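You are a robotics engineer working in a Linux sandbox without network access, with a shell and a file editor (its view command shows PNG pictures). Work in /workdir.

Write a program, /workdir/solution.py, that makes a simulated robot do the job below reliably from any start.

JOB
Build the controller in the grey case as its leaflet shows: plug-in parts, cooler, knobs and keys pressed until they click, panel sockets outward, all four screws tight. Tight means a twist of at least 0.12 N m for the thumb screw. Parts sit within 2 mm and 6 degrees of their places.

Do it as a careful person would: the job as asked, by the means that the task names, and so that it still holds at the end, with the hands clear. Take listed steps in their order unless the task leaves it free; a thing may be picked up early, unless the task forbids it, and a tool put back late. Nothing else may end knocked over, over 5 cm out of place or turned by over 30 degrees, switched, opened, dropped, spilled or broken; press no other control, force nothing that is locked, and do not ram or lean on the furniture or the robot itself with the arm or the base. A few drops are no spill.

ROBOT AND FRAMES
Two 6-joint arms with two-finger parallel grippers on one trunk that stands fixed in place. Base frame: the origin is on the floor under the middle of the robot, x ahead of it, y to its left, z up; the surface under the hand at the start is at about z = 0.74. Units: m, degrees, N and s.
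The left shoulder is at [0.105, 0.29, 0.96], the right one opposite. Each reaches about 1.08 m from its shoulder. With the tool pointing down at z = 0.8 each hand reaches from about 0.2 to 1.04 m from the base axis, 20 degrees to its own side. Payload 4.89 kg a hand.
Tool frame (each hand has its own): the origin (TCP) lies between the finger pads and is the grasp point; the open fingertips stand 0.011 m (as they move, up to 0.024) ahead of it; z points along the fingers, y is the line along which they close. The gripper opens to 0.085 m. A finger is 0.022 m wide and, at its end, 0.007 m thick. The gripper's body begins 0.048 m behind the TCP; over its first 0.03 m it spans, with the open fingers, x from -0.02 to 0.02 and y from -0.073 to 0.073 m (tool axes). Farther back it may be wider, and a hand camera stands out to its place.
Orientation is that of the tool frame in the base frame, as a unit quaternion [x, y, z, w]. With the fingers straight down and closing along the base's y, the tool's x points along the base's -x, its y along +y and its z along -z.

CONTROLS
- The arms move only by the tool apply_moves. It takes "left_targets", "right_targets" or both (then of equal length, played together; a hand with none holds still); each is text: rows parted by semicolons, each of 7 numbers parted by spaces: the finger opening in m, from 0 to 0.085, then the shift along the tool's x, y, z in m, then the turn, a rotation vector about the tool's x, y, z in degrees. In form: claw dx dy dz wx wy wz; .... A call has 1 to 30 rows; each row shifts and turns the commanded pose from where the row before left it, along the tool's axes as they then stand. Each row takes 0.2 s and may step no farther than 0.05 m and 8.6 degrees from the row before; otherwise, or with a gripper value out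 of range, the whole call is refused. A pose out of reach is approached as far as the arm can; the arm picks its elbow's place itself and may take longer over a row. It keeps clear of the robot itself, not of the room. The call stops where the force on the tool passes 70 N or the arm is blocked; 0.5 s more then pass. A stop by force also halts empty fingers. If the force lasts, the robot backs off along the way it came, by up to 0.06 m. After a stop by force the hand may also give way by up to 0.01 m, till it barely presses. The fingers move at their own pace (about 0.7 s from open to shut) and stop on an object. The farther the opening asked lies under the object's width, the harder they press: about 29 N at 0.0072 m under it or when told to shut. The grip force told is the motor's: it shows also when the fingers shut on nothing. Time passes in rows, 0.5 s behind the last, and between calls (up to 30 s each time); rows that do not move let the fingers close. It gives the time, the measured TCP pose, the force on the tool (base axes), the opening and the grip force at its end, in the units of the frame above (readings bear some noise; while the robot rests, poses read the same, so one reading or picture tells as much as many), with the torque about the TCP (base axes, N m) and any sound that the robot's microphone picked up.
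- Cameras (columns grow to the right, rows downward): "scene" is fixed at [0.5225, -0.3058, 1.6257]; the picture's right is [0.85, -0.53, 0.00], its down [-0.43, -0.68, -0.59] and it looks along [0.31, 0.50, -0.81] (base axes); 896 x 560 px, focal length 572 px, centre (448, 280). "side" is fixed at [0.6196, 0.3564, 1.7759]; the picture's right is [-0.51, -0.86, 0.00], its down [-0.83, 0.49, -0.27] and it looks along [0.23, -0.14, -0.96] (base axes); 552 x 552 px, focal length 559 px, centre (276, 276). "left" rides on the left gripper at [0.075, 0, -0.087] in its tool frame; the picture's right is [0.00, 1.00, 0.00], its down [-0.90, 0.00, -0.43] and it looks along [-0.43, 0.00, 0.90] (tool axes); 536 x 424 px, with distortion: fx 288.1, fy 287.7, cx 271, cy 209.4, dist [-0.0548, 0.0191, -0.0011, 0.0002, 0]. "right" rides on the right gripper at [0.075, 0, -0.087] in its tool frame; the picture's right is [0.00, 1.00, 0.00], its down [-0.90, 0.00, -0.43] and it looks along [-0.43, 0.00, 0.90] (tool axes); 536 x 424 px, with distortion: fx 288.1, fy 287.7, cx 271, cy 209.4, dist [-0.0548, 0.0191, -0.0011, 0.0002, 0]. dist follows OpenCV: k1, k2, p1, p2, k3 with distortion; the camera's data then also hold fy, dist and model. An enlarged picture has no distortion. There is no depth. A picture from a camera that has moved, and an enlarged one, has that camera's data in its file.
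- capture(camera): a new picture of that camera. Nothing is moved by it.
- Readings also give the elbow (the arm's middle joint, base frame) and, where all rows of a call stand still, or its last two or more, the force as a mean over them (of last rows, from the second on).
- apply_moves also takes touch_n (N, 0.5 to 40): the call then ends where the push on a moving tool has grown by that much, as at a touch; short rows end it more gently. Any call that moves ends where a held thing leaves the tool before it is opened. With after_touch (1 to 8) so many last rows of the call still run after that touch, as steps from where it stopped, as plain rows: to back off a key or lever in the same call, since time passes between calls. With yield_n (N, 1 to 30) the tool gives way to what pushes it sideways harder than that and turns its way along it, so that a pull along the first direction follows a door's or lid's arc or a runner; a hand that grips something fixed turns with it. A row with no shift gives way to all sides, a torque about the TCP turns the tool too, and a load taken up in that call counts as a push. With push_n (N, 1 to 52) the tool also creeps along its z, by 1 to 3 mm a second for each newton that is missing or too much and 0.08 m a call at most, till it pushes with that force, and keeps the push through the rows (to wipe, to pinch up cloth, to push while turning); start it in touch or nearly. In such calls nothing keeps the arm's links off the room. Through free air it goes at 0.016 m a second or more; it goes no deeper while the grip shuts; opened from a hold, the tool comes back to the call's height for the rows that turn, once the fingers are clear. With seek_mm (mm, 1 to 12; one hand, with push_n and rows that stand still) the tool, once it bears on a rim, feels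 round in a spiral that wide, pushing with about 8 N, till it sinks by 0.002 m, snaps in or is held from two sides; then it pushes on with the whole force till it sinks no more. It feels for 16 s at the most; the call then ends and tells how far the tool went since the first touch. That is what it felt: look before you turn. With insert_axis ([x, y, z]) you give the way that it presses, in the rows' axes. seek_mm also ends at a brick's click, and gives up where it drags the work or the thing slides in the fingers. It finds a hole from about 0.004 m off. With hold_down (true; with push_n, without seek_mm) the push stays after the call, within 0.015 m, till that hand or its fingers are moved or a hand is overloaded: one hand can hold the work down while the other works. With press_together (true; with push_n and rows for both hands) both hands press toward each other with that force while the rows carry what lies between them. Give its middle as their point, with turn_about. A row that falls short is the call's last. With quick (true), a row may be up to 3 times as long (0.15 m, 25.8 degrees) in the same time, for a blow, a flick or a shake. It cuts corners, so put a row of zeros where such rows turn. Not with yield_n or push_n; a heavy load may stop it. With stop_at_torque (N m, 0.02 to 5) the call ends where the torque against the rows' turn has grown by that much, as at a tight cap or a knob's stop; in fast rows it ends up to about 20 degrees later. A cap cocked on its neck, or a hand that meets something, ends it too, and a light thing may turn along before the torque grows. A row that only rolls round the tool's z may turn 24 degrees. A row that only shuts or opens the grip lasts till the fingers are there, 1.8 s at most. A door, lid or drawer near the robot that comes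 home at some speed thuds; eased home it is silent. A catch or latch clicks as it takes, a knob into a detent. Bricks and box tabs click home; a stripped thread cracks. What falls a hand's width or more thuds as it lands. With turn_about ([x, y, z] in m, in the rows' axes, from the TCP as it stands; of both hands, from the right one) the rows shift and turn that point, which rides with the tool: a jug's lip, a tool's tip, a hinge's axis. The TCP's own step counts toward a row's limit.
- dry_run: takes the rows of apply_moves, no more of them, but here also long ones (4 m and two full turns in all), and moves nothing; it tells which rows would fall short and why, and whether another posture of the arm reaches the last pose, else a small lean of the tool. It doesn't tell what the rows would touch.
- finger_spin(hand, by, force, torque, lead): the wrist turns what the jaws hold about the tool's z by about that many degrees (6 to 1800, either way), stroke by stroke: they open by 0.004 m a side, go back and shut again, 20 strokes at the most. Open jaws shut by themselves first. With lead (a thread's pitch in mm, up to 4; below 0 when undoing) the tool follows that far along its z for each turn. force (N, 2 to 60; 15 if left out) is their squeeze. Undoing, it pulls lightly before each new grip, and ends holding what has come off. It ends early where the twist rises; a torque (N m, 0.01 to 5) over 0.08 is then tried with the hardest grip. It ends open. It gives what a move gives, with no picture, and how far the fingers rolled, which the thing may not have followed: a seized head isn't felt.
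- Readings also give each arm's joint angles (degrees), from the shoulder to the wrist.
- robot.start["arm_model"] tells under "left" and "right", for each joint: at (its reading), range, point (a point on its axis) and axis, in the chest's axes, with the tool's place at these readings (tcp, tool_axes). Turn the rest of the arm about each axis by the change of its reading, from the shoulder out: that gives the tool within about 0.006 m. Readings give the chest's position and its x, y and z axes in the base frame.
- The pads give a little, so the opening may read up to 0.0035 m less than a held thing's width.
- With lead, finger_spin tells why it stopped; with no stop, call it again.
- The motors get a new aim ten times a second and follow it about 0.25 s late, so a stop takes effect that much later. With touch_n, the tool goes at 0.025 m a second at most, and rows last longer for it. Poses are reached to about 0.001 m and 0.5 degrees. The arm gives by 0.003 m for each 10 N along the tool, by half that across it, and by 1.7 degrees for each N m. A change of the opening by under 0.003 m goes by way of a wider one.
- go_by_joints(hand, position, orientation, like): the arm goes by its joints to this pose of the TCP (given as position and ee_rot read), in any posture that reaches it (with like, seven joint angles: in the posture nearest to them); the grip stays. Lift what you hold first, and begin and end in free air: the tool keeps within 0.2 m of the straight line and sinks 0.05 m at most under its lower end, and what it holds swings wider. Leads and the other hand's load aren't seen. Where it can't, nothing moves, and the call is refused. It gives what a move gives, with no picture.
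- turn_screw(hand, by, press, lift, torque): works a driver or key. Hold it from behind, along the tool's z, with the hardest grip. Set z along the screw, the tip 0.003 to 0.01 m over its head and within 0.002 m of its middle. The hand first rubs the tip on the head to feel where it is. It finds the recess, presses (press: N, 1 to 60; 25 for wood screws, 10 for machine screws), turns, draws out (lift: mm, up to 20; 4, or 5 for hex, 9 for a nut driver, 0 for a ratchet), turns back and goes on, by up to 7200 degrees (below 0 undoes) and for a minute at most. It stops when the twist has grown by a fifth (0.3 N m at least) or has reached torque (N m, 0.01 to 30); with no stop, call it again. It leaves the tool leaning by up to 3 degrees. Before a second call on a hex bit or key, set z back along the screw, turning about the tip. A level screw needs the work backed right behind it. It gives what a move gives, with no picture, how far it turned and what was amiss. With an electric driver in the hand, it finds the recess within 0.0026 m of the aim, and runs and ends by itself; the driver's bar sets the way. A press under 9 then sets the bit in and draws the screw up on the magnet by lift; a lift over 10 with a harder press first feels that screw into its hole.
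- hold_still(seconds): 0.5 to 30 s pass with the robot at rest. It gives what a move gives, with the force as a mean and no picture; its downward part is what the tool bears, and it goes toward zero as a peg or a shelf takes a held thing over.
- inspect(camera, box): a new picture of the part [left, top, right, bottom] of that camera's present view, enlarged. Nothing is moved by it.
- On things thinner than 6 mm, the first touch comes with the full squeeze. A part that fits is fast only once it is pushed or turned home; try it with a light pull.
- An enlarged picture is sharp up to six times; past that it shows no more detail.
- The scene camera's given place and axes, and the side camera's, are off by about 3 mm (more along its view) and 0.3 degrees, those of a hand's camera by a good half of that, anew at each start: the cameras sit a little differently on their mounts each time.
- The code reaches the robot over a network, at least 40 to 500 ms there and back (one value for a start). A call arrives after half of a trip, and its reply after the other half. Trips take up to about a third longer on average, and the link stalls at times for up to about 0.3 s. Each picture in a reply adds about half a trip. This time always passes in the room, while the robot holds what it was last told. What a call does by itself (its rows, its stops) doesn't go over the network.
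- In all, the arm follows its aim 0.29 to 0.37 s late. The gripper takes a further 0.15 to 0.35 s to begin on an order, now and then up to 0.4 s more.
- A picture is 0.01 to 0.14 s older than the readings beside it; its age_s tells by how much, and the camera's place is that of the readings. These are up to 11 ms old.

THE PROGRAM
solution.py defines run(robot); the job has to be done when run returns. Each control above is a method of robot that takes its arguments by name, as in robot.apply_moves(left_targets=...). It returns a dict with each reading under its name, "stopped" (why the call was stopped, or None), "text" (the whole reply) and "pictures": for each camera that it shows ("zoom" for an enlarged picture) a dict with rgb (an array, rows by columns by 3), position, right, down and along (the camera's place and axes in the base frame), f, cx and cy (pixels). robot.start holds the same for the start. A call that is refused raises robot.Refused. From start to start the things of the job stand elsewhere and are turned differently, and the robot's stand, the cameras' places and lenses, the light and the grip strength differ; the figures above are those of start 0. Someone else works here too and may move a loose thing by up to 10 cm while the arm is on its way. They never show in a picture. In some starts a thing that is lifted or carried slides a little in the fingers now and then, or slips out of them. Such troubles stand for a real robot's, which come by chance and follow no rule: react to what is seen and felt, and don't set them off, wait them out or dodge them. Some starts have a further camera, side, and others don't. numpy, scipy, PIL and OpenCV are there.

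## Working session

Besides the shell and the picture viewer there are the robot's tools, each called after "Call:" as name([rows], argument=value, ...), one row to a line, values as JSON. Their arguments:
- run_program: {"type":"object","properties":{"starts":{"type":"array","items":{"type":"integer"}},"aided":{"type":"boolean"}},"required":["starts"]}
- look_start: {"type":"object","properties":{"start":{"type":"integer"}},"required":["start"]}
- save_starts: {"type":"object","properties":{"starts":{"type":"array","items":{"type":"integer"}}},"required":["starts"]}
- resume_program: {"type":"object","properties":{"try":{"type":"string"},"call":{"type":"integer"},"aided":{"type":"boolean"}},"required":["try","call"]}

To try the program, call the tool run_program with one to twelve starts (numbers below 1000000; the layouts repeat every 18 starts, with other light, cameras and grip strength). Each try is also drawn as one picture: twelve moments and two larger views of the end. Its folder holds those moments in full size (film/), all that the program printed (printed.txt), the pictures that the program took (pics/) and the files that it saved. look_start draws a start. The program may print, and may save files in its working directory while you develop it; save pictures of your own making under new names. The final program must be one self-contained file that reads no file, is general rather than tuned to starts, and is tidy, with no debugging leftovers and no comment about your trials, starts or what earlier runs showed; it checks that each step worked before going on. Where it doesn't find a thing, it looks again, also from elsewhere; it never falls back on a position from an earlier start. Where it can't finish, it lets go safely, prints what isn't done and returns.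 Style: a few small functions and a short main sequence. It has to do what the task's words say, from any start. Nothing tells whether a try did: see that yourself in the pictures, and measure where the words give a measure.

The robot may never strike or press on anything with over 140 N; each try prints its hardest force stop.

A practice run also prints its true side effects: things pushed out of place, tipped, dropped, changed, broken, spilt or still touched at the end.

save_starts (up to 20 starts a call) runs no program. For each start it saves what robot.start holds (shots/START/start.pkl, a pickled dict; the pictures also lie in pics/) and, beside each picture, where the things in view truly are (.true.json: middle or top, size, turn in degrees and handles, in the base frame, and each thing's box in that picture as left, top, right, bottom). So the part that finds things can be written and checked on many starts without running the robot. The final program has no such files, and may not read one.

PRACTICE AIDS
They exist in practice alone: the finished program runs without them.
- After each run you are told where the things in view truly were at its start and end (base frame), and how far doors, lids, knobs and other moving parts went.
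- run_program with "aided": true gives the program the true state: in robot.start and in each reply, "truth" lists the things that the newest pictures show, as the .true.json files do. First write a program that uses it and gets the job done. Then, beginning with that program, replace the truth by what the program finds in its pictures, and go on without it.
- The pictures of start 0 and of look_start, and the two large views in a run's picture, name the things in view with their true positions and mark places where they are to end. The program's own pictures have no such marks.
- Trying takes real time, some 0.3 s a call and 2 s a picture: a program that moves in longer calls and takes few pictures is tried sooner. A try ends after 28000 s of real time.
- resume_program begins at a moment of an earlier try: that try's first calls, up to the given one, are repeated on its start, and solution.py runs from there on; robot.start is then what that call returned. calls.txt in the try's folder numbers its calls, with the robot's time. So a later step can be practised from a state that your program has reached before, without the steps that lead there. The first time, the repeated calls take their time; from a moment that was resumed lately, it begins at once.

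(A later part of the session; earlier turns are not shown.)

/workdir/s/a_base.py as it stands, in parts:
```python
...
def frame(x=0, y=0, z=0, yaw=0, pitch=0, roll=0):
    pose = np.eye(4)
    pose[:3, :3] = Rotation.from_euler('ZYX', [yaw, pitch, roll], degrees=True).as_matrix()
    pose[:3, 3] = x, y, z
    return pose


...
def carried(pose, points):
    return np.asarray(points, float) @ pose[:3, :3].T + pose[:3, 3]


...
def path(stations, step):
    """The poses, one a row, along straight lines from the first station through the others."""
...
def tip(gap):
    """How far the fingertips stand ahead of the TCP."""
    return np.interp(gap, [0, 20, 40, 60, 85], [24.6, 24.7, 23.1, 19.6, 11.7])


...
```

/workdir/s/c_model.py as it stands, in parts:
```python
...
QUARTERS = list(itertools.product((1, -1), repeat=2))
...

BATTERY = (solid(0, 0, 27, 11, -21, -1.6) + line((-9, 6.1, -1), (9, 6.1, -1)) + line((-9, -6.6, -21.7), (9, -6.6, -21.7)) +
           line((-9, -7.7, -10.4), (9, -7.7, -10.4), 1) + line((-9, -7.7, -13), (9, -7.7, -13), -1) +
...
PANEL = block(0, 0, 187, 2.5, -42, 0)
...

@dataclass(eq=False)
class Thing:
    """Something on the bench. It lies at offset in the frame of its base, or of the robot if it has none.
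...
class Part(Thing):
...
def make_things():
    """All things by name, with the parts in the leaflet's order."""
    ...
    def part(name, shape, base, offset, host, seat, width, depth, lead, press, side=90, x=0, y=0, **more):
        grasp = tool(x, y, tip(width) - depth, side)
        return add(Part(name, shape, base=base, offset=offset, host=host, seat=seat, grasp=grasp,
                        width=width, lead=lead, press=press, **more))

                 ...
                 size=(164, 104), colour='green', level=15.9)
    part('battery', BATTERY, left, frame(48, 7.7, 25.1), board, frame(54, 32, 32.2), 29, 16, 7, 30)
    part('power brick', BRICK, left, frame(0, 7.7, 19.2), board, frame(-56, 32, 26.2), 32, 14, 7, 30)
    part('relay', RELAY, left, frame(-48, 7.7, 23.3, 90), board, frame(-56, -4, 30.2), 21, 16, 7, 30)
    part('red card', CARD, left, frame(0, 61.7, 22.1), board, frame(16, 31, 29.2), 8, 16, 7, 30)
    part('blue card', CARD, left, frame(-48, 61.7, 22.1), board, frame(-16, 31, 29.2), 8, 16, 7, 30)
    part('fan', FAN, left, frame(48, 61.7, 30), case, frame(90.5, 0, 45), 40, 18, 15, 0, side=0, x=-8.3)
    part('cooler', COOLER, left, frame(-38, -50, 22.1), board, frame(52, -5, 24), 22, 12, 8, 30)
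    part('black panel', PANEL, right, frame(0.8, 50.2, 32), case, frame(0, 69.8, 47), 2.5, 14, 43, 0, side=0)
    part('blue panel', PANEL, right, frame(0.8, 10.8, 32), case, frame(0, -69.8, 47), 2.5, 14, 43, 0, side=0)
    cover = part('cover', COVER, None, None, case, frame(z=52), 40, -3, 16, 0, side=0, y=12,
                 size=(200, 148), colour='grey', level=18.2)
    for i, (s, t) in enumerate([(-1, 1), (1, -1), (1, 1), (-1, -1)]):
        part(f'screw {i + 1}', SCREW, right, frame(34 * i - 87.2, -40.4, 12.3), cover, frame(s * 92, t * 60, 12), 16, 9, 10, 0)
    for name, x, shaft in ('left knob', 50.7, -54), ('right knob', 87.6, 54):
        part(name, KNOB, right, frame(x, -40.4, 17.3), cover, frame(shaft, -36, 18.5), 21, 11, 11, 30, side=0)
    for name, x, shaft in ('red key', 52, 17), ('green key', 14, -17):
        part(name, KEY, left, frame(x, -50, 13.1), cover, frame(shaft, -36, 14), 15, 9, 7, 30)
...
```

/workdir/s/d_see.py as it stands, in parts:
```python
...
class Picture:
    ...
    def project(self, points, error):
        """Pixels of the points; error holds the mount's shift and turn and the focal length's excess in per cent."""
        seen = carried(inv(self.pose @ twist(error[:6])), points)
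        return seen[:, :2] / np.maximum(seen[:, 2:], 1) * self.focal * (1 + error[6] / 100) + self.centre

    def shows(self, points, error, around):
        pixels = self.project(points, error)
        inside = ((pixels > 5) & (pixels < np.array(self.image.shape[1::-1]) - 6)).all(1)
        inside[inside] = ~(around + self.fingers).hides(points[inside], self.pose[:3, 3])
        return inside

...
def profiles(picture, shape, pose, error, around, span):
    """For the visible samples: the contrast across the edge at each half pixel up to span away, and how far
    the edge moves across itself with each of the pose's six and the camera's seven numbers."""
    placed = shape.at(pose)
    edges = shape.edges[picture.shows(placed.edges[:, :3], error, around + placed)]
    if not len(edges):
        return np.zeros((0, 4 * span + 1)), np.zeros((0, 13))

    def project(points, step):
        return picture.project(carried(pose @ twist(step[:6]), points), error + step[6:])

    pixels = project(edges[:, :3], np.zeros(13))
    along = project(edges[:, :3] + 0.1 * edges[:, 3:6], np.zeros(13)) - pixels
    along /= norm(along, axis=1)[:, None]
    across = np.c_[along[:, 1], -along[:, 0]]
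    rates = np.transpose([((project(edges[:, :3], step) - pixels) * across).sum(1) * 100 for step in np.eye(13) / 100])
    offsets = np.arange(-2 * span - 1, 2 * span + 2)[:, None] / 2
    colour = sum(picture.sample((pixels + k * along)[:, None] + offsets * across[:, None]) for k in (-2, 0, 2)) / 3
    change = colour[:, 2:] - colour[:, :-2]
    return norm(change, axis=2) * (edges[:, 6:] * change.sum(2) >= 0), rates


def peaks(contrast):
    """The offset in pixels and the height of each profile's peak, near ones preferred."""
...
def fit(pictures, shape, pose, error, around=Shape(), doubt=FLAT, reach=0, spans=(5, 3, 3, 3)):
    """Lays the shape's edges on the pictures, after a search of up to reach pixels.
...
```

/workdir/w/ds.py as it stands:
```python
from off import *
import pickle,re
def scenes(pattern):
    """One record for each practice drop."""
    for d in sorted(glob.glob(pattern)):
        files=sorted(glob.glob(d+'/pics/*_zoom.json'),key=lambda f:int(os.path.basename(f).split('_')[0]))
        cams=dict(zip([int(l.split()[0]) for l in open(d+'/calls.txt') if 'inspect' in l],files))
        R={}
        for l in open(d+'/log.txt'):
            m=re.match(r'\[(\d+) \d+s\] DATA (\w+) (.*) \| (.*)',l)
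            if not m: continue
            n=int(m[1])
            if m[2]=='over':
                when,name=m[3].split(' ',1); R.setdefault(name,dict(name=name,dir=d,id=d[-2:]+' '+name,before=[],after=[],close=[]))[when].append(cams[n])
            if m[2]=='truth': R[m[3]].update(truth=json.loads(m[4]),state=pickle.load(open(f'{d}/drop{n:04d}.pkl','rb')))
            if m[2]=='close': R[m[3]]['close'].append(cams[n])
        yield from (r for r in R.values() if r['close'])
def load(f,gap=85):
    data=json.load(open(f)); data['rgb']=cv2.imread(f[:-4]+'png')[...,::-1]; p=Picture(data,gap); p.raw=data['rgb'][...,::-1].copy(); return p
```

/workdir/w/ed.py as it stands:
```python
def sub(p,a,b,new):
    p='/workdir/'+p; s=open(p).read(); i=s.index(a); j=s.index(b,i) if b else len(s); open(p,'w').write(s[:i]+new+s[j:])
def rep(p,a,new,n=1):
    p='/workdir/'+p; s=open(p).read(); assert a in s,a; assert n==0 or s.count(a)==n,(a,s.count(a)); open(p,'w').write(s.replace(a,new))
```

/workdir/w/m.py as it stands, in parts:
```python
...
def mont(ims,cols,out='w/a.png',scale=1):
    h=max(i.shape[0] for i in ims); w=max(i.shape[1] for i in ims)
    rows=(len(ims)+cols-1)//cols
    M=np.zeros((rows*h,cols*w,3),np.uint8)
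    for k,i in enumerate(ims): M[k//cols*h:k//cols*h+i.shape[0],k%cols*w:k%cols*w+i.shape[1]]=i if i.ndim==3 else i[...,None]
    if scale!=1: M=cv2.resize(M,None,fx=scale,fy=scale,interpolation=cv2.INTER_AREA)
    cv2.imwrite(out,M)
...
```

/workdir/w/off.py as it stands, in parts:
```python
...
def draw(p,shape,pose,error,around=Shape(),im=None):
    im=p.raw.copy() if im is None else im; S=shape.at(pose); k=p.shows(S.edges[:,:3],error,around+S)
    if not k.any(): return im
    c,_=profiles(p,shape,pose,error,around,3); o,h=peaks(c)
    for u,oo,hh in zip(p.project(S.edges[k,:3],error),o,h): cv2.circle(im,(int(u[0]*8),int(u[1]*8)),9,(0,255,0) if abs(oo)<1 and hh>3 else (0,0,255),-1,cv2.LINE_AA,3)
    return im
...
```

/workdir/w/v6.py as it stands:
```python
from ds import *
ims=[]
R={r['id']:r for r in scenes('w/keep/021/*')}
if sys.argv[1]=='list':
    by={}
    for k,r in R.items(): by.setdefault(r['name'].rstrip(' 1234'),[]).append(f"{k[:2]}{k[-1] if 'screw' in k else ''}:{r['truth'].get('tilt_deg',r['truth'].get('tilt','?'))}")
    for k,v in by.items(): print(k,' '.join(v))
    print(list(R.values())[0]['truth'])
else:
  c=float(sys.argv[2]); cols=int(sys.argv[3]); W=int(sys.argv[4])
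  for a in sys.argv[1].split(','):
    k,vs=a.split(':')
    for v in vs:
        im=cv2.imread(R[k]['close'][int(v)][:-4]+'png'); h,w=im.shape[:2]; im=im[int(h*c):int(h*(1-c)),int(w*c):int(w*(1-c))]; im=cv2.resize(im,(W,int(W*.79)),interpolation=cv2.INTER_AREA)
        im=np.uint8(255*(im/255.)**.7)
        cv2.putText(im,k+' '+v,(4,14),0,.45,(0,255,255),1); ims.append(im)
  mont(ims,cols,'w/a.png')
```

View /workdir/w/a.png

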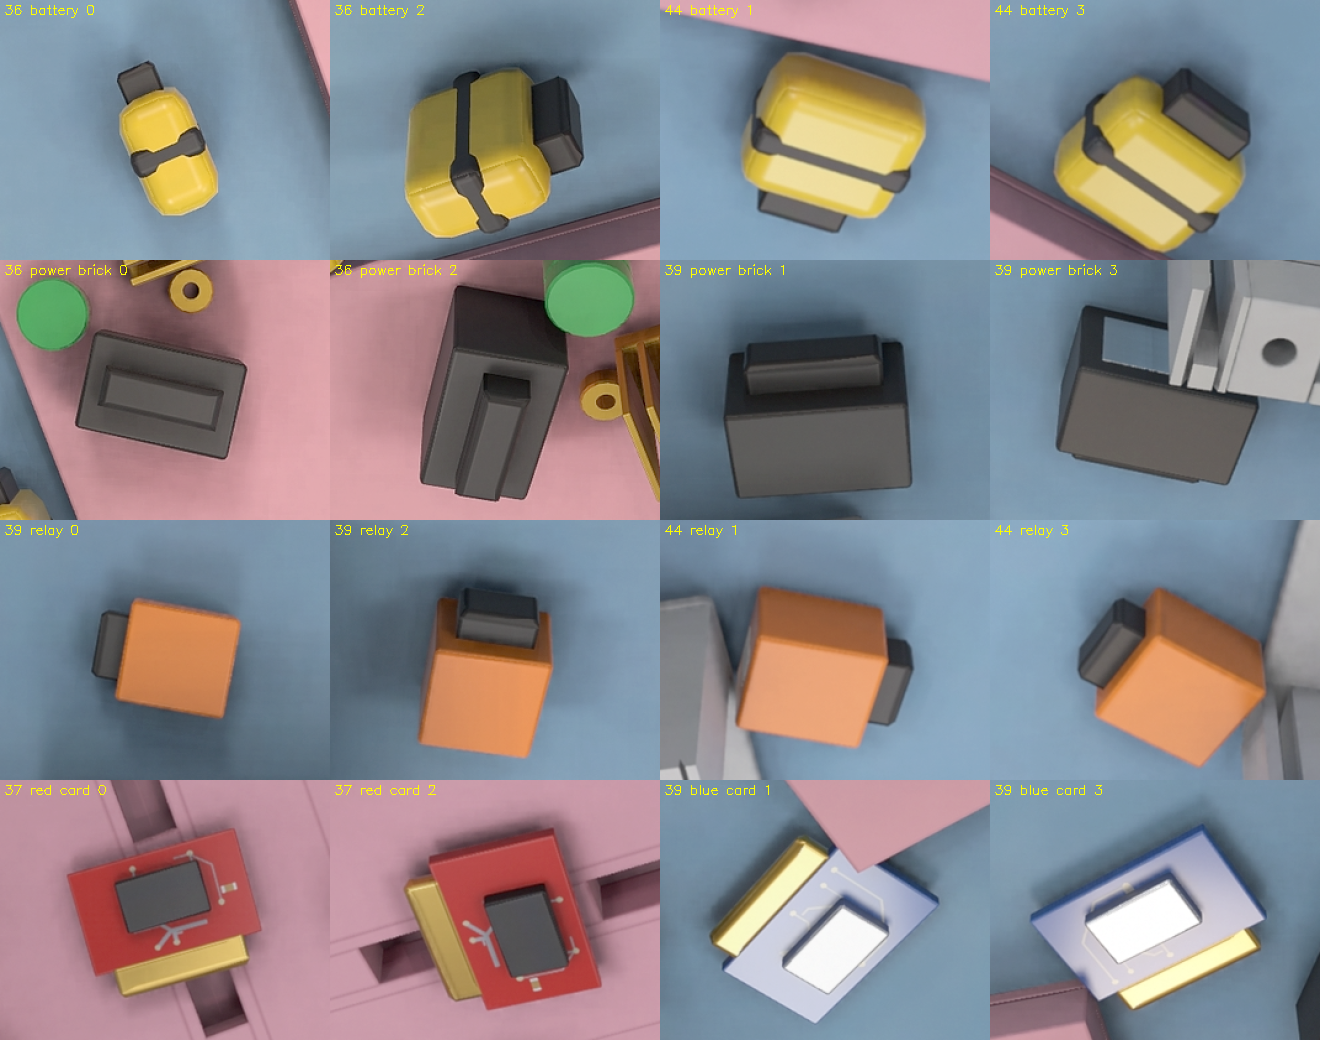

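```bash
cd /workdir; python3 w/v6.py "39 fan:02,40 fan:13,44 cooler:02,40 cooler:2,51 cooler:3,40 screw 1:02,41 screw 2:2,44 screw 1:3,37 green key:2,38 green key:2,39 left knob:2,42 left knob:2" 0.25 4 330; cp w/a.png w/b.png; python3 w/v6.py "37 black panel:12,38 black panel:2,44 black panel:2,41 blue panel:2,36 blue panel:2,39 blue panel:2,38 blue panel:2,40 black panel:2" 0.12 3 440
```

```text
(no output)
```

View /workdir/w/b.png

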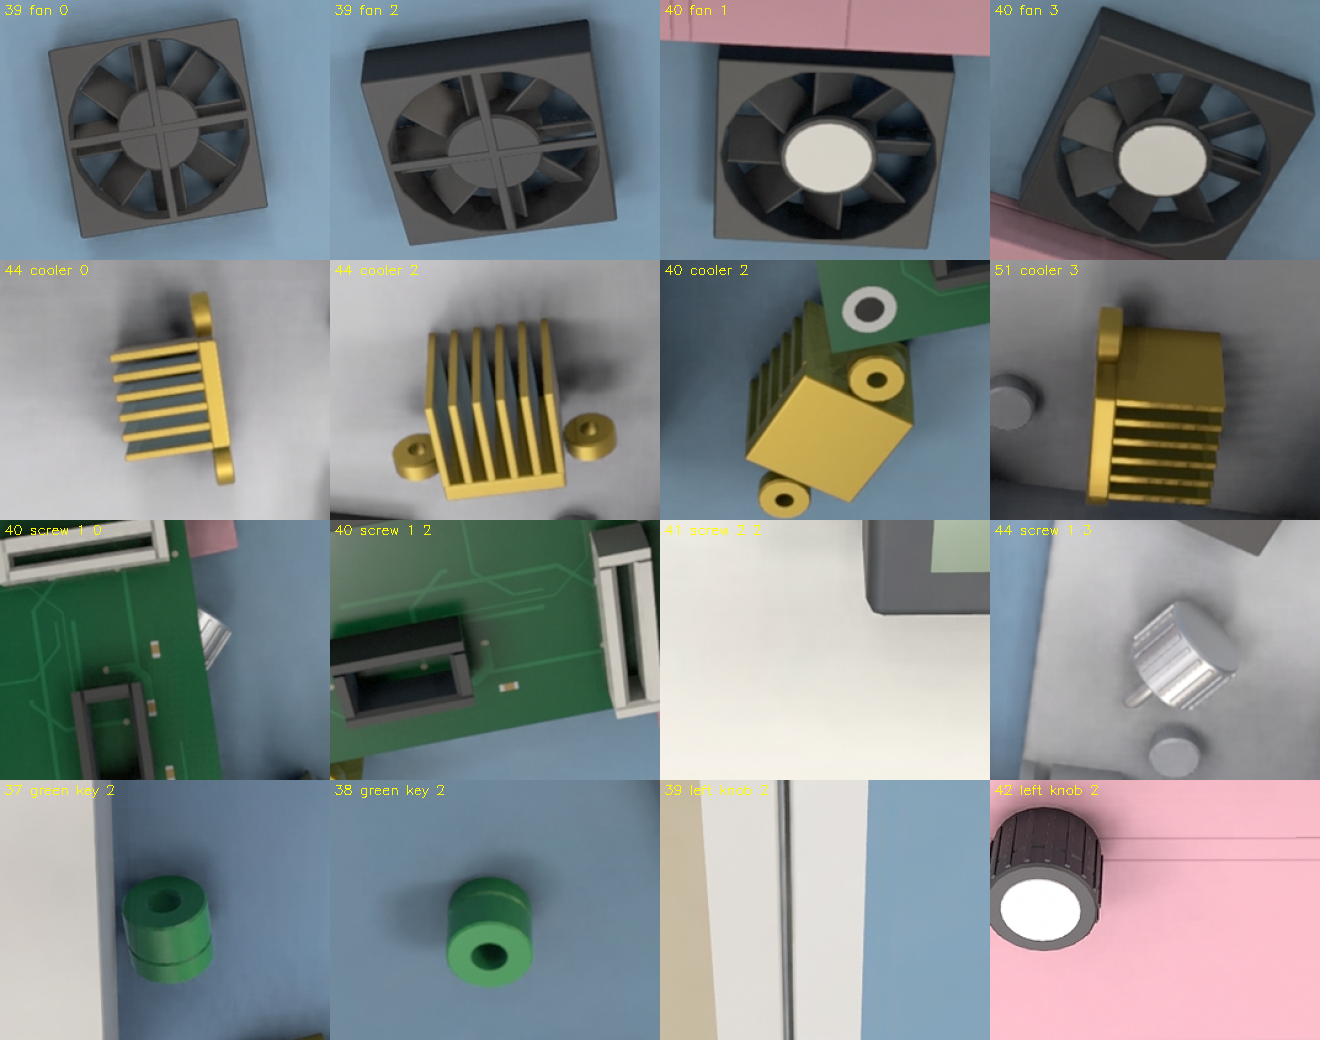

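View /workdir/w/a.png

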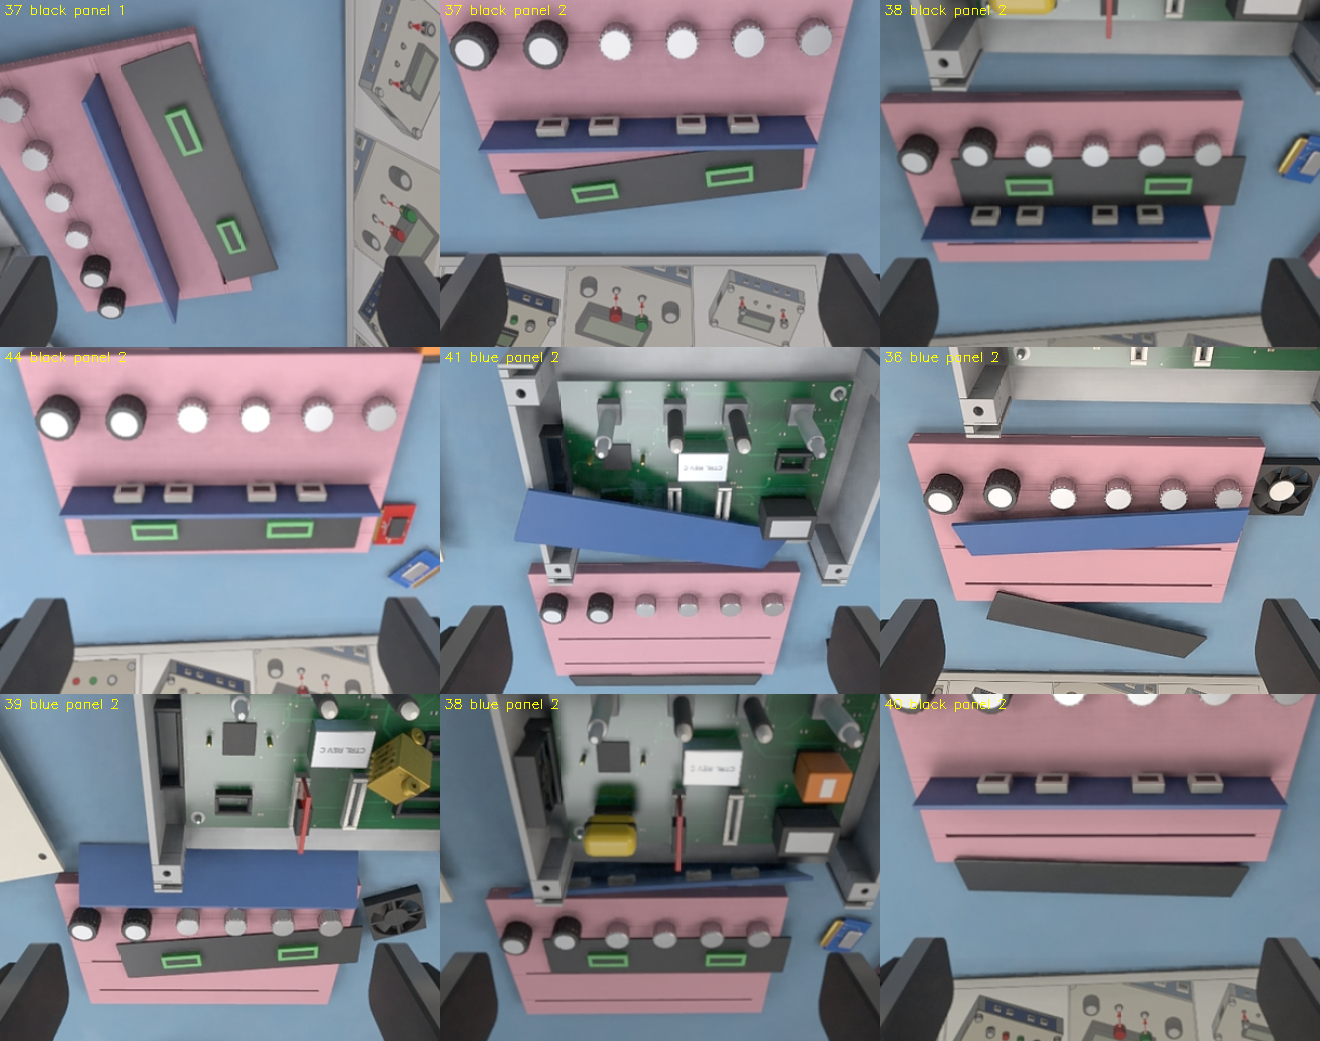

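```bash
cd /workdir; cp -r s w/s_nominal; cat > s/b_shape.py <<'E'


# ---------------------------------------------------------------- shapes

@dataclass
class Shape:
    """Samples on a thing's edges, and boxes (images of the unit cube) that fill it.

    A sample is a point, the edge's direction there, +1 or -1 where the left of it is known to be the brighter
    or the darker side, and the radius of a round side whose axis it lies on.
    """
    edges: np.ndarray = field(default_factory=lambda: np.zeros((0, 8)))
    boxes: np.ndarray = field(default_factory=lambda: np.zeros((0, 4, 4)))

    def __add__(self, other):
        return Shape(np.r_[self.edges, other.edges], np.r_[self.boxes, other.boxes])

    def at(self, pose):
        edges = np.c_[carried(pose, self.edges[:, :3]), self.edges[:, 3:6] @ pose[:3, :3].T, self.edges[:, 6:]]
        return Shape(edges, pose @ self.boxes)

    def facing(self, eye):
        """The samples, those of round sides moved out to the outline that the eye sees."""
        out, edges = np.cross(self.edges[:, 3:6], self.edges[:, :3] - eye), self.edges.copy()
        edges[:, :3] += out / norm(out, axis=1)[:, None] * edges[:, 7:]
        return edges

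    def hides(self, points, eye):
        back = inv(self.boxes)
        ray = (eye - points) / norm(eye - points, axis=1)[:, None]
        start = back[:, :3, :3] @ points.T + back[:, :3, 3:]
        way = back[:, :3, :3] @ ray.T + 1e-12
        a, b = (-0.5 - start) / way, (0.5 - start) / way
        return (np.maximum(a, b).min(1) > np.maximum(np.minimum(a, b).max(1), 0) + 0.6).any(0)

    def skin(self, step):
        """Points all over the boxes' faces."""
        points = []
        for box in self.boxes:
            x, y, z = (np.linspace(-0.5, 0.5, int(side / step) + 2) for side in norm(box[:3, :3], axis=0))
            for face in (x[[0, -1]], y, z), (x, y[[0, -1]], z), (x, y, z[[0, -1]]):
                points.append(carried(box, np.stack(np.meshgrid(*face), -1).reshape(-1, 3)))
        return np.concatenate(points)


def join(shapes):
    return sum(shapes, Shape())


def line(a, b, bright=0, radius=0):
    a, b = np.array(a, float), np.array(b, float)
    n = int(np.sqrt(norm(b - a)) * 1.5) + 1
    along = (np.arange(n)[:, None] + 1) / (n + 1)
    return Shape(np.c_[a + (b - a) * along, np.tile([*(b - a) / norm(b - a), bright, radius], (n, 1))])


def corners(x, y, z, width, depth):
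    return [(x + i * width / 2, y + j * depth / 2, z) for i, j in ((-1, -1), (1, -1), (1, 1), (-1, 1))]


def rim(x, y, z, width, depth, bright=0):
    c = corners(x, y, z, width, depth)
    return join(line(c[i - 1], c[i], bright) for i in range(4))


def circle(x, y, z, radius, bright=0):
    n = int(8 + 2.5 * radius)
    c, s = np.cos(np.arange(n) * 2 * np.pi / n), np.sin(np.arange(n) * 2 * np.pi / n)
    return Shape(np.c_[x + radius * c, y + radius * s, np.full(n, z), -s, c, np.tile([0, bright, 0], (n, 1))])


def solid(x, y, width, depth, bottom, top, yaw=0):
    return Shape(boxes=(frame(x, y, (bottom + top) / 2, yaw) @ np.diag([width, depth, top - bottom, 1]))[None])


def block(x, y, width, depth, bottom, top):
    posts = join(line(c, (*c[:2], top)) for c in corners(x, y, bottom, width, depth))
    return rim(x, y, top, width, depth) + rim(x, y, bottom, width, depth) + posts + solid(x, y, width, depth, bottom, top)


def pillow(width, depth, bottom, top, radius):
    """A block with round edges."""
    edges = block(0, 0, width - 2 * radius, depth - 2 * radius, bottom + radius, top - radius).edges
    cores = join(solid(0, 0, width - 2 * a, depth - 2 * b, bottom + c, top - c) for a, b, c in radius - radius * np.eye(3))
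    return Shape(np.concatenate([edges + np.eye(8)[7] * side * radius for side in (1, -1)]), cores.boxes)


def drum(x, y, radius, bottom, top):
    return (circle(x, y, top, radius) + circle(x, y, bottom, radius) +
            join(line((x, y, bottom), (x, y, top), 0, side * radius) for side in (1, -1)) +
            join(solid(x, y, 1.92 * radius, 0.51 * radius, bottom, top, yaw) for yaw in range(0, 180, 30)))


def gripper(gap):
    end = tip(gap)
    fingers = join(solid(0, side * (gap / 2 + 3.7), 23, 8, end - 40, end + 0.5) +
                   solid(0, side * (gap / 2 + 8), 24, 14, end - 45, end - 5) +
                   solid(0, side * (gap / 2 + 38), 38, 74, -140, end - 42) for side in (1, -1))
    return fingers + solid(0, 0, 40, 150, -140, -40)
E
python3 - <<'E'
import sys; sys.path.insert(0,'w')
from ed import *
sub('s/d_see.py',"    placed = shape.at(pose)\n","    if not len(edges)","""    edges = shape.facing(carried(inv(pose), picture.pose[:3, 3]))
    edges = edges[picture.shows(carried(pose, edges[:, :3]), error, around + shape.at(pose))]
""")
rep('s/d_see.py',"edges[:, 6:] * change","edges[:, 6:7] * change")
sub('s/c_model.py',"BATTERY = (","@dataclass(eq=False)\nclass Thing",'''BATTERY = (pillow(28.2, 14.6, -25, 0, 3.5) + block(0, 0, 15.6, 7.6, -30.6, -25) +
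           rim(0, 0, -11.2, 28.6, 15.2) + rim(0, 0, -13.8, 28.6, 15.2))
BRICK = block(0, 0, 31.7, 18.9, -19.3, 0) + rim(0, 0, 0, 23.9, 12.9, 1) + block(0, 0, 23.6, 7.6, -24.8, -19.3)
RELAY = block(0, 0, 20.8, 15, -23.2, 0) + rim(0, 0, 0, 5.9, 9.9, 1) + block(0, 0, 13.6, 7.6, -28.8, -23.2)
CARD = block(0, 0, 2.4, 35.7, -22.2, 0) + block(0, 0, 8, 18, -15, -5) + block(0, 0, 2.4, 27.6, -27.8, -22.2)
FAN = block(0, 0, 9.8, 39.8, -40, 0) + (
    circle(0, 0, 4.9, 18.5) + circle(0, 0, -4.9, 18.5) + circle(0, 0, 4.9, 7, 1) +
    rim(0, 0, -4.9, 2, 37) + rim(0, 0, -4.9, 37, 2)).at(frame(z=-20, pitch=90))
COOLER = (block(0, 0, 21.8, 21.8, -22, -19) + solid(0, 0, 21.5, 21.3, -19, -0.2) +
          join(rim(4.1 * i - 10.25, 0, 0, 1, 21.5, 1) for i in range(6)) +
          join(line((4.1 * i - 10.25 + s / 2, t * 10.75, -19), (4.1 * i - 10.25 + s / 2, t * 10.75, 0))
               for i in range(6) for s, t in QUARTERS) +
          join(drum(s * 16, 0, 4.43, -21, -17.8) + circle(s * 16, 0, -17.8, 1.74, -1) for s in (1, -1)))
SCREW = drum(0, 0, 7.55, -12, 0) + drum(0, 0, 2, -20, -12)
KNOB = drum(0, 0, 9.9, -17, 0) + circle(0, 0, 0, 6.83, 1) + circle(0, 0, -17, 3, 1)
KEY = drum(0, 0, 7.4, -13, 0) + circle(0, 0, -4.5, 7.4) + circle(0, 0, -13, 3, 1)


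def panel(places, width, height, side):
    sockets = join(block(x, 0, width, height, 1.25, 5.7) + rim(x, 0, 5.7, width - 4, height - 4, -1) for x in places)
    return block(0, 0, 187, 2.5, -42, 0) + sockets.at(frame(z=-21, roll=-90 * side))


''')
rep('s/c_model.py',"part('black panel', PANEL,","part('black panel', panel((-45, 45), 30, 12, 1),")
rep('s/c_model.py',"part('blue panel', PANEL,","part('blue panel', panel((-60, -30, 30, 60), 18, 12, -1),")
E
cat >> s/e_find.py <<'E'


def edge_maps(picture, cell):
    """How well each spot, in cells of so many pixels, lies on an edge of each of twelve directions."""
    dy, dx = np.gradient(picture.image, axis=(0, 1))
    slopes = [norm(dx * np.sin(a) - dy * np.cos(a), axis=2) for a in np.radians(np.arange(0, 180, 15, np.float32))]
    maps = []
    for k in range(12):
        edge = cv2.dilate(np.maximum(slopes[k] - 1.5 * slopes[k - 6] - 0.3, 0), np.ones((int(cell) | 1,) * 2))
        small = cv2.resize(edge / (edge + 3), None, fx=1 / cell, fy=1 / cell, interpolation=cv2.INTER_AREA)
        maps.append(cv2.GaussianBlur(small, (0, 0), 1))
    return np.array(maps) - 0.5 * np.mean(maps, axis=0)


def search(pictures, shape, turns, places, error, cell):
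    """For each turn of the shape, the place at which its edges best meet those of the pictures; the best first."""
    middle, views, found = places.mean(0), [], []
    for picture in pictures:
        pixels = cell * picture.focal / carried(inv(picture.pose), middle)[2]
        spots = np.rint((picture.project(places, error) + 0.5) / pixels - 0.5).astype(int)
        maps = np.pad(edge_maps(picture, pixels), ((0, 0), (200, 200), (200, 200)))
        windows = np.lib.stride_tricks.sliding_window_view(maps, np.ptp(spots, axis=0)[::-1] + 1, axis=(1, 2))
        views.append((picture, pixels, windows, spots.min(0) + 200, (spots - spots.min(0)).T))
    for turn in turns:
        placed, score = shape.at(frame(*middle) @ turn), 0
        for picture, pixels, windows, corner, spots in views:
            edges = placed.facing(picture.pose[:3, 3])
            edges = edges[~placed.hides(edges[:, :3], picture.pose[:3, 3])]
            at = picture.project(edges[:, :3], error)
            along = picture.project(edges[:, :3] + edges[:, 3:6], error) - at
            k = np.rint(np.degrees(np.arctan2(along[:, 1], along[:, 0])) / 15).astype(int) % 12
            x, y = (np.rint((at - picture.project(middle[None], error)) / pixels).astype(int) + corner).T
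            score += windows[k, y, x].mean(0)[spots[1], spots[0]]
        found.append((score.max(), frame(*places[score.argmax()]) @ turn))
    return sorted(found, key=lambda pair: -pair[0])
E
sed -i 's/S=shape.at(pose); k=p.shows(S.edges\[:,:3\],error,around+S)/S=shape.at(pose); S=Shape(S.facing(p.pose[:3,3]),S.boxes); k=p.shows(S.edges[:,:3],error,around+S)/' w/off.py
cat > w/p1.py <<'E'
from ds import *
TH=make_things()
def middle(sh): s=sh.skin(5); return (s.min(0)+s.max(0))/2,norm(np.ptp(s,axis=0))/2
def turns(name,c,step):
    rnd=any(k in name for k in('screw','knob','key'))
    for tilt in range(0,181,step):
        if name in('board','cover') and tilt>30: break
        n=1 if rnd or tilt%180==0 else 4*max(1,round(90*np.sin(np.radians(tilt))/step))
        for spin in np.arange(n)*360/n:
            if spin>=180 and name in('battery','power brick','relay','red card','blue card','cooler'): break
            for yaw in range(0,1 if rnd and tilt%180==0 else 360,6 if 'panel' in name or name in('board','cover') else 15):
                yield frame(yaw=yaw,roll=tilt)@frame(yaw=spin)@frame(*-c)
def locate(r,step=90,K=10):
    name=r['name']; sh=TH[name].shape; c,R=middle(sh); e=r['state']['error']
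    P=[load(f) for f in r['close']]; t=np.array(r['truth']['centre'])*1e3
    cell=np.clip(R/14,1,3); w=24 if R<60 else 40
    g=np.arange(-w,w+1,cell); places=np.stack(np.meshgrid(t[0]+g,t[1]+g,np.arange(743,815,2*cell)),-1).reshape(-1,3)
    F=search(P,sh,list(turns(name,c,step)),places,e,cell); out=[]
    for s,T in F[:K]:
        pose,_,share=fit(P,sh.at(frame(*-c)),T@frame(*c),e,doubt=[5,5,5,12,12,12],spans=(12,9,7,5,3,3))
        out.append((share,s,pose@frame(*-c)))
    return P,sorted(out,key=lambda o:-o[0]),c
if __name__=='__main__':
    res={}
    for r in scenes('w/keep/021/*'):
        if not any(k in r['id'] for k in sys.argv[1].split(',')) or 'guess' in r['truth']: continue
        t0=time.time(); P,o,c=locate(r,int(sys.argv[2])); T=o[0][2]; t=np.array(r['truth']['centre'])*1e3
        print(r['id'],np.round([x[0] for x in o[:4]],2),'d',np.round(carried(T,c)-t,1),'tilt',round(np.degrees(np.arccos(T[2,2]))),r['truth']['tilt'],f'{time.time()-t0:.0f}s',flush=True)
        pickle.dump(T,open(f"w/loc/{r['id']}.pkl",'wb'))
E
mkdir -p w/loc; export OMP_NUM_THREADS=1 OPENBLAS_NUM_THREADS=1; (python3 w/p1.py battery,brick,relay,fan 90 > w/l1.txt 2>&1 &  python3 w/p1.py card,cooler,key 90 > w/l2.txt 2>&1; wait); cat w/l1.txt w/l2.txt
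```

```text
36 battery [0.5  0.5  0.44 0.36] d [-0.5  0.6  0.9] tilt 90 90 4s
36 power brick [0.63 0.63 0.62 0.62] d [-0.9 -0.3  0.3] tilt 179 180 4s
36 fan [0.67 0.66 0.65 0.64] d [-0.2 -0.2  0.2] tilt 180 0 4s
37 power brick [0.55 0.54 0.51 0.39] d [-0.5 -0.2 -0.2] tilt 89 90 2s
37 relay [0.68 0.67 0.66 0.66] d [ 0.  -0.8  0.2] tilt 1 0 4s
39 battery [0.49 0.48 0.39 0.35] d [-0.2 -1.1  0.8] tilt 88 90 4s
39 power brick [0.59 0.58 0.46 0.46] d [ 0.4 -0.6  0.5] tilt 91 90 4s
39 relay [0.53 0.53 0.42 0.41] d [ 0.6 -1.2  0.2] tilt 90 90 3s
39 fan [0.66 0.65 0.63 0.63] d [-0.4 -0.5  0.4] tilt 90 90 3s
40 battery [0.48 0.42 0.4  0.36] d [-0.4  0.5  0.9] tilt 88 90 2s
40 power brick [0.54 0.54 0.41 0.41] d [-0.3  0.4  0.4] tilt 89 90 3s
40 relay [0.61 0.6  0.42 0.38] d [-0.3  0.2  0.2] tilt 90 90 3s
40 fan [0.55 0.55 0.54 0.54] d [-0.1  0.5  0.5] tilt 90 90 3s
41 battery [0.59 0.48 0.47 0.43] d [0.2 0.5 0.8] tilt 89 90 3s
41 fan [0.58 0.58 0.57 0.57] d [-0.1  1.2  0.3] tilt 180 0 3s
42 power brick [0.68 0.67 0.66 0.5 ] d [-0.2 -0.   0.7] tilt 90 90 2s
42 fan [0.46 0.46 0.43 0.35] d [-0.5  0.3  0.5] tilt 74 109 3s
44 battery [0.48 0.37 0.36 0.36] d [ 0.7 -0.4  1.1] tilt 90 90 3s
44 power brick [0.71 0.71 0.7  0.7 ] d [ 0.2 -0.5  1. ] tilt 1 0 3s
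44 relay [0.54 0.54 0.38 0.38] d [ 0.3 -0.9  0.3] tilt 90 90 2s
44 fan [0.54 0.54 0.53 0.53] d [ 0.2 -0.4  0.6] tilt 90 90 3s
47 power brick [0.71 0.71 0.7  0.7 ] d [ 0.6 -0.1  0.4] tilt 0 0 3s
51 battery [0.52 0.52 0.39 0.33] d [ 0.5 -1.4  0.9] tilt 89 90 3s
51 power brick [0.7  0.7  0.7  0.69] d [-0.1 -1.   1.1] tilt 1 0 3s
51 relay [0.51 0.5  0.5  0.5 ] d [ 0.5 -0.2  1.1] tilt 0 0 3s
51 fan [0.51 0.51 0.5  0.5 ] d [ 0.4 -0.6  0.7] tilt 90 90 3s
36 red card [0.69 0.64 0.4  0.36] d [-0.6  0.3  0. ] tilt 90 90 5s
36 blue card [0.68 0.67 0.44 0.39] d [-1.   0.1  0.3] tilt 91 92 4s
37 red card [0.67 0.47 0.34 0.3 ] d [-0.5 -0.1 -0.5] tilt 91 90 3s
37 cooler [0.75 0.74 0.74 0.68] d [-1.  -0.4 -0.6] tilt 0 0 4s
37 red key [0.73 0.55 0.35 0.32] d [-0.5 -0.4 -0.1] tilt 1 0 4s
37 green key [0.51 0.51 0.39 0.38] d [-0.5 -1.1  0. ] tilt 91 90 3s
38 blue card [0.64 0.64 0.55 0.51] d [ 1. -0.  0.] tilt 89 90 4s
38 cooler [0.68 0.67 0.67 0.66] d [ 0.5 -0.3 -0.2] tilt 0 0 4s
38 green key [0.7  0.62 0.28 0.28] d [ 0.8 -0.6  0.8] tilt 179 180 2s
39 blue card [0.6  0.58 0.31 0.31] d [-0.1 -1.2  0.3] tilt 91 90 3s
39 cooler [0.37 0.29 0.29 0.26] d [ 5.9 -4.7  3.2] tilt 89 119 4s
39 red key [0.69 0.53 0.32 0.32] d [ 0.3 -1.1  0.5] tilt 1 0 2s
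39 green key [0.74 0.58 0.3  0.27] d [-0.5 -1.2  0.4] tilt 0 0 3s
40 red card [0.58 0.57 0.44 0.43] d [-0.1 -0.3 -0. ] tilt 93 90 3s
40 blue card [0.51 0.51 0.42 0.29] d [-0.5  0.7 -0.1] tilt 90 90 3s
40 cooler [0.52 0.52 0.36 0.34] d [-0.2 -0.5  0.7] tilt 180 180 4s
41 red card [0.61 0.61 0.33 0.32] d [0.3 0.6 0.1] tilt 91 90 2s
41 blue card [0.59 0.58 0.43 0.31] d [-0.3 -0.1  0.1] tilt 93 90 3s
41 cooler [0.69 0.69 0.69 0.69] d [0.5 1.  0.2] tilt 0 0 4s
42 red card [0.66 0.66 0.48 0.47] d [-0.2 -0.4  0.3] tilt 92 90 3s
42 cooler [0.75 0.75 0.42 0.35] d [-0.8  0.2  0.5] tilt 0 0 4s
42 red key [0.71 0.69 0.68 0.68] d [ 6.4 15.9 -0.2] tilt 1 86 2s
44 red card [0.59 0.59 0.32 0.31] d [ 0.7 -0.7  0.3] tilt 91 90 3s
44 blue card [0.61 0.6  0.3  0.29] d [-0.5 -1.6  0.3] tilt 90 90 3s
44 cooler [0.54 0.49 0.49 0.49] d [ 0.7 -0.9  0.7] tilt 92 90 3s
44 red key [0.65 0.54 0.29 0.28] d [ 0.4 -1.1  0.8] tilt 179 180 2s
44 green key [0.66 0.66 0.66 0.42] d [-0.1 -0.3  0.7] tilt 89 90 2s
47 blue card [0.58 0.57 0.43 0.25] d [ 1.1 -0.9 -0.2] tilt 92 90 2s
47 cooler [0.7  0.69 0.54 0.52] d [ 0.6 -0.2 -0.2] tilt 1 0 3s
47 green key [0.7  0.52 0.26 0.26] d [0.3 0.1 0.2] tilt 1 0 2s
51 red card [0.64 0.63 0.45 0.25] d [ 0.5 -1.3  0.3] tilt 92 90 3s
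51 blue card [0.62 0.61 0.32 0.27] d [-0.  -1.3  0.4] tilt 94 93 3s
51 cooler [0.25 0.25 0.25 0.23] d [-0.2 -2.9  3.4] tilt 92 90 3s
```

```bash
cd /workdir; cat > w/p2.py <<'E'
from p1 import *
M={
'battery':(lambda p:pillow(p[0],p[1],-p[2],0,p[3])+block(0,0,p[4],p[5],-p[6],-p[2])+join(line((-9,s*p[7],z),(9,s*p[7],z))+line((s*p[8],-3,z),(s*p[8],3,z)) for s in(1,-1) for z in(-p[9],-p[10])),[28.2,14.6,25,3.5,15.6,7.6,30.6,7.7,14.4,11.2,13.8]),
'brick':(lambda p:block(0,0,p[0],p[1],-p[2],0)+rim(0,0,0,23.9,12.9,1)+block(0,0,p[3],p[4],-p[5],-p[2]),[31.7,18.9,19.3,23.6,7.6,24.8]),
'relay':(lambda p:block(0,0,p[0],p[1],-p[2],0)+rim(0,0,0,5.9,9.9,1)+block(0,0,p[3],p[4],-p[5],-p[2]),[20.8,15,23.2,13.6,7.6,28.8]),
'card':(lambda p:block(0,0,p[0],p[1],-p[2],0)+block(0,0,p[3],p[4],-p[5],-p[6])+block(0,0,p[7],p[8],-p[9],-p[2]),[2.4,35.7,22.2,8,18,15,5,2.4,27.6,27.8]),
'fan':(lambda p:block(0,0,p[0],p[1],-20-p[1]/2,-20+p[1]/2)+(circle(0,0,p[0]/2,p[2])+circle(0,0,-p[0]/2,p[2])+circle(0,0,p[3],p[4],1)+rim(0,0,-p[0]/2,p[5],37)+rim(0,0,-p[0]/2,37,p[5])).at(frame(z=-20,pitch=90)),[9.8,39.8,18.5,4.9,7,2]),
'cooler':(lambda p:block(0,0,p[0],p[0],-22,-p[1])+solid(0,0,21.5,21.3,-19,-.2)+join(rim(4.1*i-10.25,0,0,p[2],p[3],1) for i in range(6))+join(line((4.1*i-10.25+s*p[2]/2,t*p[3]/2,-19),(4.1*i-10.25+s*p[2]/2,t*p[3]/2,0)) for i in range(6) for s,t in QUARTERS)+join(drum(s*16,0,p[4],-p[5],-p[6])+circle(s*16,0,-p[6],1.74,-1) for s in(1,-1)),[21.8,19,1,21.5,4.43,21,17.8]),
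'key':(lambda p:drum(0,0,p[0],-p[1],-p[5])+circle(0,0,-p[2],p[3])+circle(0,0,-p[1],p[4],1),[7.4,13,4.5,7.4,3,0]),
'screw':(lambda p:drum(0,0,p[0],-p[1],0)+drum(0,0,p[2],-p[3],-p[1]),[7.55,12,2,20]),
'black panel':(lambda p:block(0,0,p[0],2.5,-42,0)+join(block(x,0,p[3],p[4],1.25,p[5])+rim(x,0,p[5],p[6],p[7],-1) for x in p[1:3]).at(frame(z=-p[8],roll=-90)),[187,-45,45,30,12,5.7,26,8,21]),
'blue panel':(lambda p:block(0,0,p[0],2.5,-42,0)+join(block(x,0,p[3],p[4],1.25,p[5])+rim(x,0,p[5],p[6],p[7],-1) for x in (p[1],p[2],p[9],p[10])).at(frame(z=-p[8],roll=90)),[187,-60,-30,18,12,5.7,14,8,21,30,60]),
}
def tune(f,p,I):
    p=np.array(p,float); n=len(p)
    for span in(7,6,5,4,3,3):
        H=np.eye(n)*1.; b=np.zeros(n); sh=f(p); alts=[f(p+1e-4*d) for d in np.eye(n)]; shares=[]
        for it in I:
            P,T,e=it; T,_,s=fit(P,sh,T,e,doubt=[3,3,3,5,5,5],spans=(span,)); it[1]=T; shares.append(s); J=[];O=[];W=[]
            for q in P:
                eye=carried(inv(T),q.pose[:3,3]); E=sh.facing(eye); k=q.shows(carried(T,E[:,:3]),e,sh.at(T))
                if k.sum()<5: continue
                c,rates=profiles(q,sh,T,e,Shape(),span); o,h=peaks(c); u=q.project(carried(T,E[k,:3]),e); a=q.project(carried(T,E[k,:3]+.1*E[k,3:6]),e)-u; a/=norm(a,axis=1)[:,None]; ac=np.c_[a[:,1],-a[:,0]]
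                J.append(np.c_[np.transpose([((q.project(carried(T,s2.facing(eye)[k,:3]),e)-u)*ac).sum(1)*1e4 for s2 in alts]),rates[:,:6]]); O.append(o); W.append(np.clip(h/6-.3,0,1)/(1+(o*2.5/span)**2))
            J,O,W=map(np.concatenate,(J,O,W)); A=J.T*W@J; g=J.T*W@O; S=A[:n,n:]@inv(A[n:,n:]+np.eye(6)*.01); H+=A[:n,:n]-S@A[n:,:n]; b+=g[:n]-S@g[n:]
        p+=np.linalg.solve(H,b)
    return p,shares
ims=[]
for key in sys.argv[1].split(','):
    I=[[[load(f) for f in r['close']],pickle.load(open(f"w/loc/{r['id']}.pkl",'rb')),r['state']['error']] for r in scenes('w/keep/021/*') if key in r['id'] and os.path.exists(f"w/loc/{r['id']}.pkl") and r['id'] not in('39 cooler','51 cooler')][:9]
    f,p=M[key]; p,sh=tune(f,p,I); print(key,np.round(p,2),np.round(sh,2),flush=True)
    for P,T,e in I[:3:2]:
        im=draw(P[2],f(p),T,e); ims.append(im[106:318,134:402] if 'panel' not in key else im)
mont(ims,4 if 'panel' not in key else 2,sys.argv[2],1.25)
E
export OMP_NUM_THREADS=1 OPENBLAS_NUM_THREADS=1; (python3 w/p2.py battery,brick,relay,card,fan,cooler,key w/a.png > w/l1.txt 2>&1 &  python3 w/p1.py panel,screw,board,cover 30 > w/l2.txt 2>&1; wait); cat w/l1.txt w/l2.txt
```

```text
battery [28.68 14.8  24.51  5.02 15.58  7.89 30.56  7.42 14.49 11.53 14.14] [0.75 0.75 0.73 0.76 0.7  0.71]
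brick [31.52 19.4  18.55 23.67  7.58 24.48] [0.61 0.71 0.65 0.67 0.68 0.78 0.75 0.68]
relay [20.45 15.32 22.73 13.51  8.11 28.54] [0.7  0.63 0.64 0.59 0.59]
card [ 2.2  35.7  21.65  7.67 17.58 14.57  4.1   2.07 27.29 27.07] [0.72 0.74 0.72 0.7  0.71 0.66 0.65 0.64 0.7 ]
fan [ 9.65 39.75 18.88  4.44  7.62  1.56] [0.72 0.86 0.8  0.59 0.79 0.84 0.82]
cooler [21.62 18.53  1.25 21.81  4.59 21.9  18.12] [0.83 0.74 0.66 0.85 0.79 0.72 0.8 ]
key [ 7.34 12.78  4.42  7.52  3.07  0.29] [0.8  0.57 0.75 0.71 0.79 0.77 0.68 0.74 0.77]
36 black panel [0.87 0.87 0.87 0.87] d [-0.5  0.3  0.4] tilt 84 96 19s
36 blue panel [0.89 0.89 0.89 0.89] d [-0.2  0.3  0.2] tilt 109 72 21s
37 black panel [0.84 0.84 0.84 0.83] d [-0.8 -0.3 -6.2] tilt 90 90 17s
37 blue panel [0.4  0.39 0.38 0.38] d [ 0.2 -2.8  2.7] tilt 27 15 22s
37 screw 1 [0.52 0.48 0.47 0.46] d [-0.6  0.7 -0.7] tilt 90 90 3s
37 screw 2 [0.58 0.57 0.44 0.41] d [-0.3 -0.5 -1.4] tilt 179 180 3s
38 black panel [0.75 0.75 0.63 0.62] d [ 1.5 -0.9 -5.2] tilt 92 90 17s
38 blue panel [0.53 0.52 0.52 0.52] d [ 40.8 -17.3 -11.2] tilt 107 34 21s
38 screw 2 [0.42 0.38 0.38 0.37] d [ 0.4  0.  -0.2] tilt 124 122 3s
39 black panel [0.76 0.76 0.76 0.76] d [-0.6 -0.7  1.7] tilt 167 14 17s
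39 blue panel [0.59 0.59 0.58 0.57] d [ 0.4 -1.2  1. ] tilt 54 128 18s
40 board [0.85 0.85 0.82 0.39] d [-0.7 -0.6 -3.6] tilt 6 6 5s
40 black panel [0.81 0.81 0.81 0.81] d [-0.5  0.   0.3] tilt 70 111 14s
40 screw 1 [0.3  0.27 0.25 0.24] d [-11.3 -20.2  17.7] tilt 58 90 2s
40 screw 2 [0.48 0.35 0.33 0.33] d [-0.5  1.  -0. ] tilt 91 90 3s
40 screw 3 [0.49 0.36 0.36 0.36] d [-0.4  0.5  0.4] tilt 90 90 3s
40 screw 4 [0.36 0.36 0.35 0.34] d [3.6 2.5 0.6] tilt 151 90 2s
41 black panel [0.83 0.83 0.82 0.82] d [-0.4  1.   0.6] tilt 71 109 14s
41 blue panel [0.45 0.44 0.36 0.35] d [1.3 3.9 6.3] tilt 88 88 18s
41 screw 2 [0.55 0.54 0.47 0.45] d [ 0.4  0.7 -8.7] tilt 1 180 2s
42 screw 1 [0.54 0.53 0.49 0.47] d [-1.3  0.1 -8.6] tilt 2 180 2s
42 screw 2 [0.61 0.6  0.59 0.58] d [-18.5 -19.   -5.5] tilt 1 90 2s
44 board [0.86 0.86 0.85 0.37] d [ 0.7 -0.7 -2.7] tilt 0 0 5s
44 black panel [0.86 0.86 0.85 0.85] d [ 0.  -0.6 -5. ] tilt 90 90 14s
44 cover [0.96 0.96 0.96 0.63] d [-0.  -0.3  0.5] tilt 5 5 4s
44 screw 1 [0.49 0.47 0.46 0.42] d [-0.9 -1.8 -0.5] tilt 84 90 2s
44 screw 2 [0.39 0.38 0.37 0.36] d [1.3 2.5 0.3] tilt 151 90 2s
47 screw 2 [0.52 0.52 0.49 0.45] d [ 0.2 -1.1 -0.2] tilt 90 90 3s
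51 board [0.91 0.9  0.9  0.34] d [ 0.1 -2.7 -3.1] tilt 22 22 5s
51 black panel [0.73 0.73 0.73 0.73] d [ 0.1 -0.3  1.8] tilt 18 18 15s
51 screw 1 [0.53 0.42 0.39 0.39] d [-0.7 -1.3  0.5] tilt 89 90 4s
51 screw 2 [0.42 0.33 0.33 0.33] d [ 0.5 -0.3  0.6] tilt 91 90 3s
```

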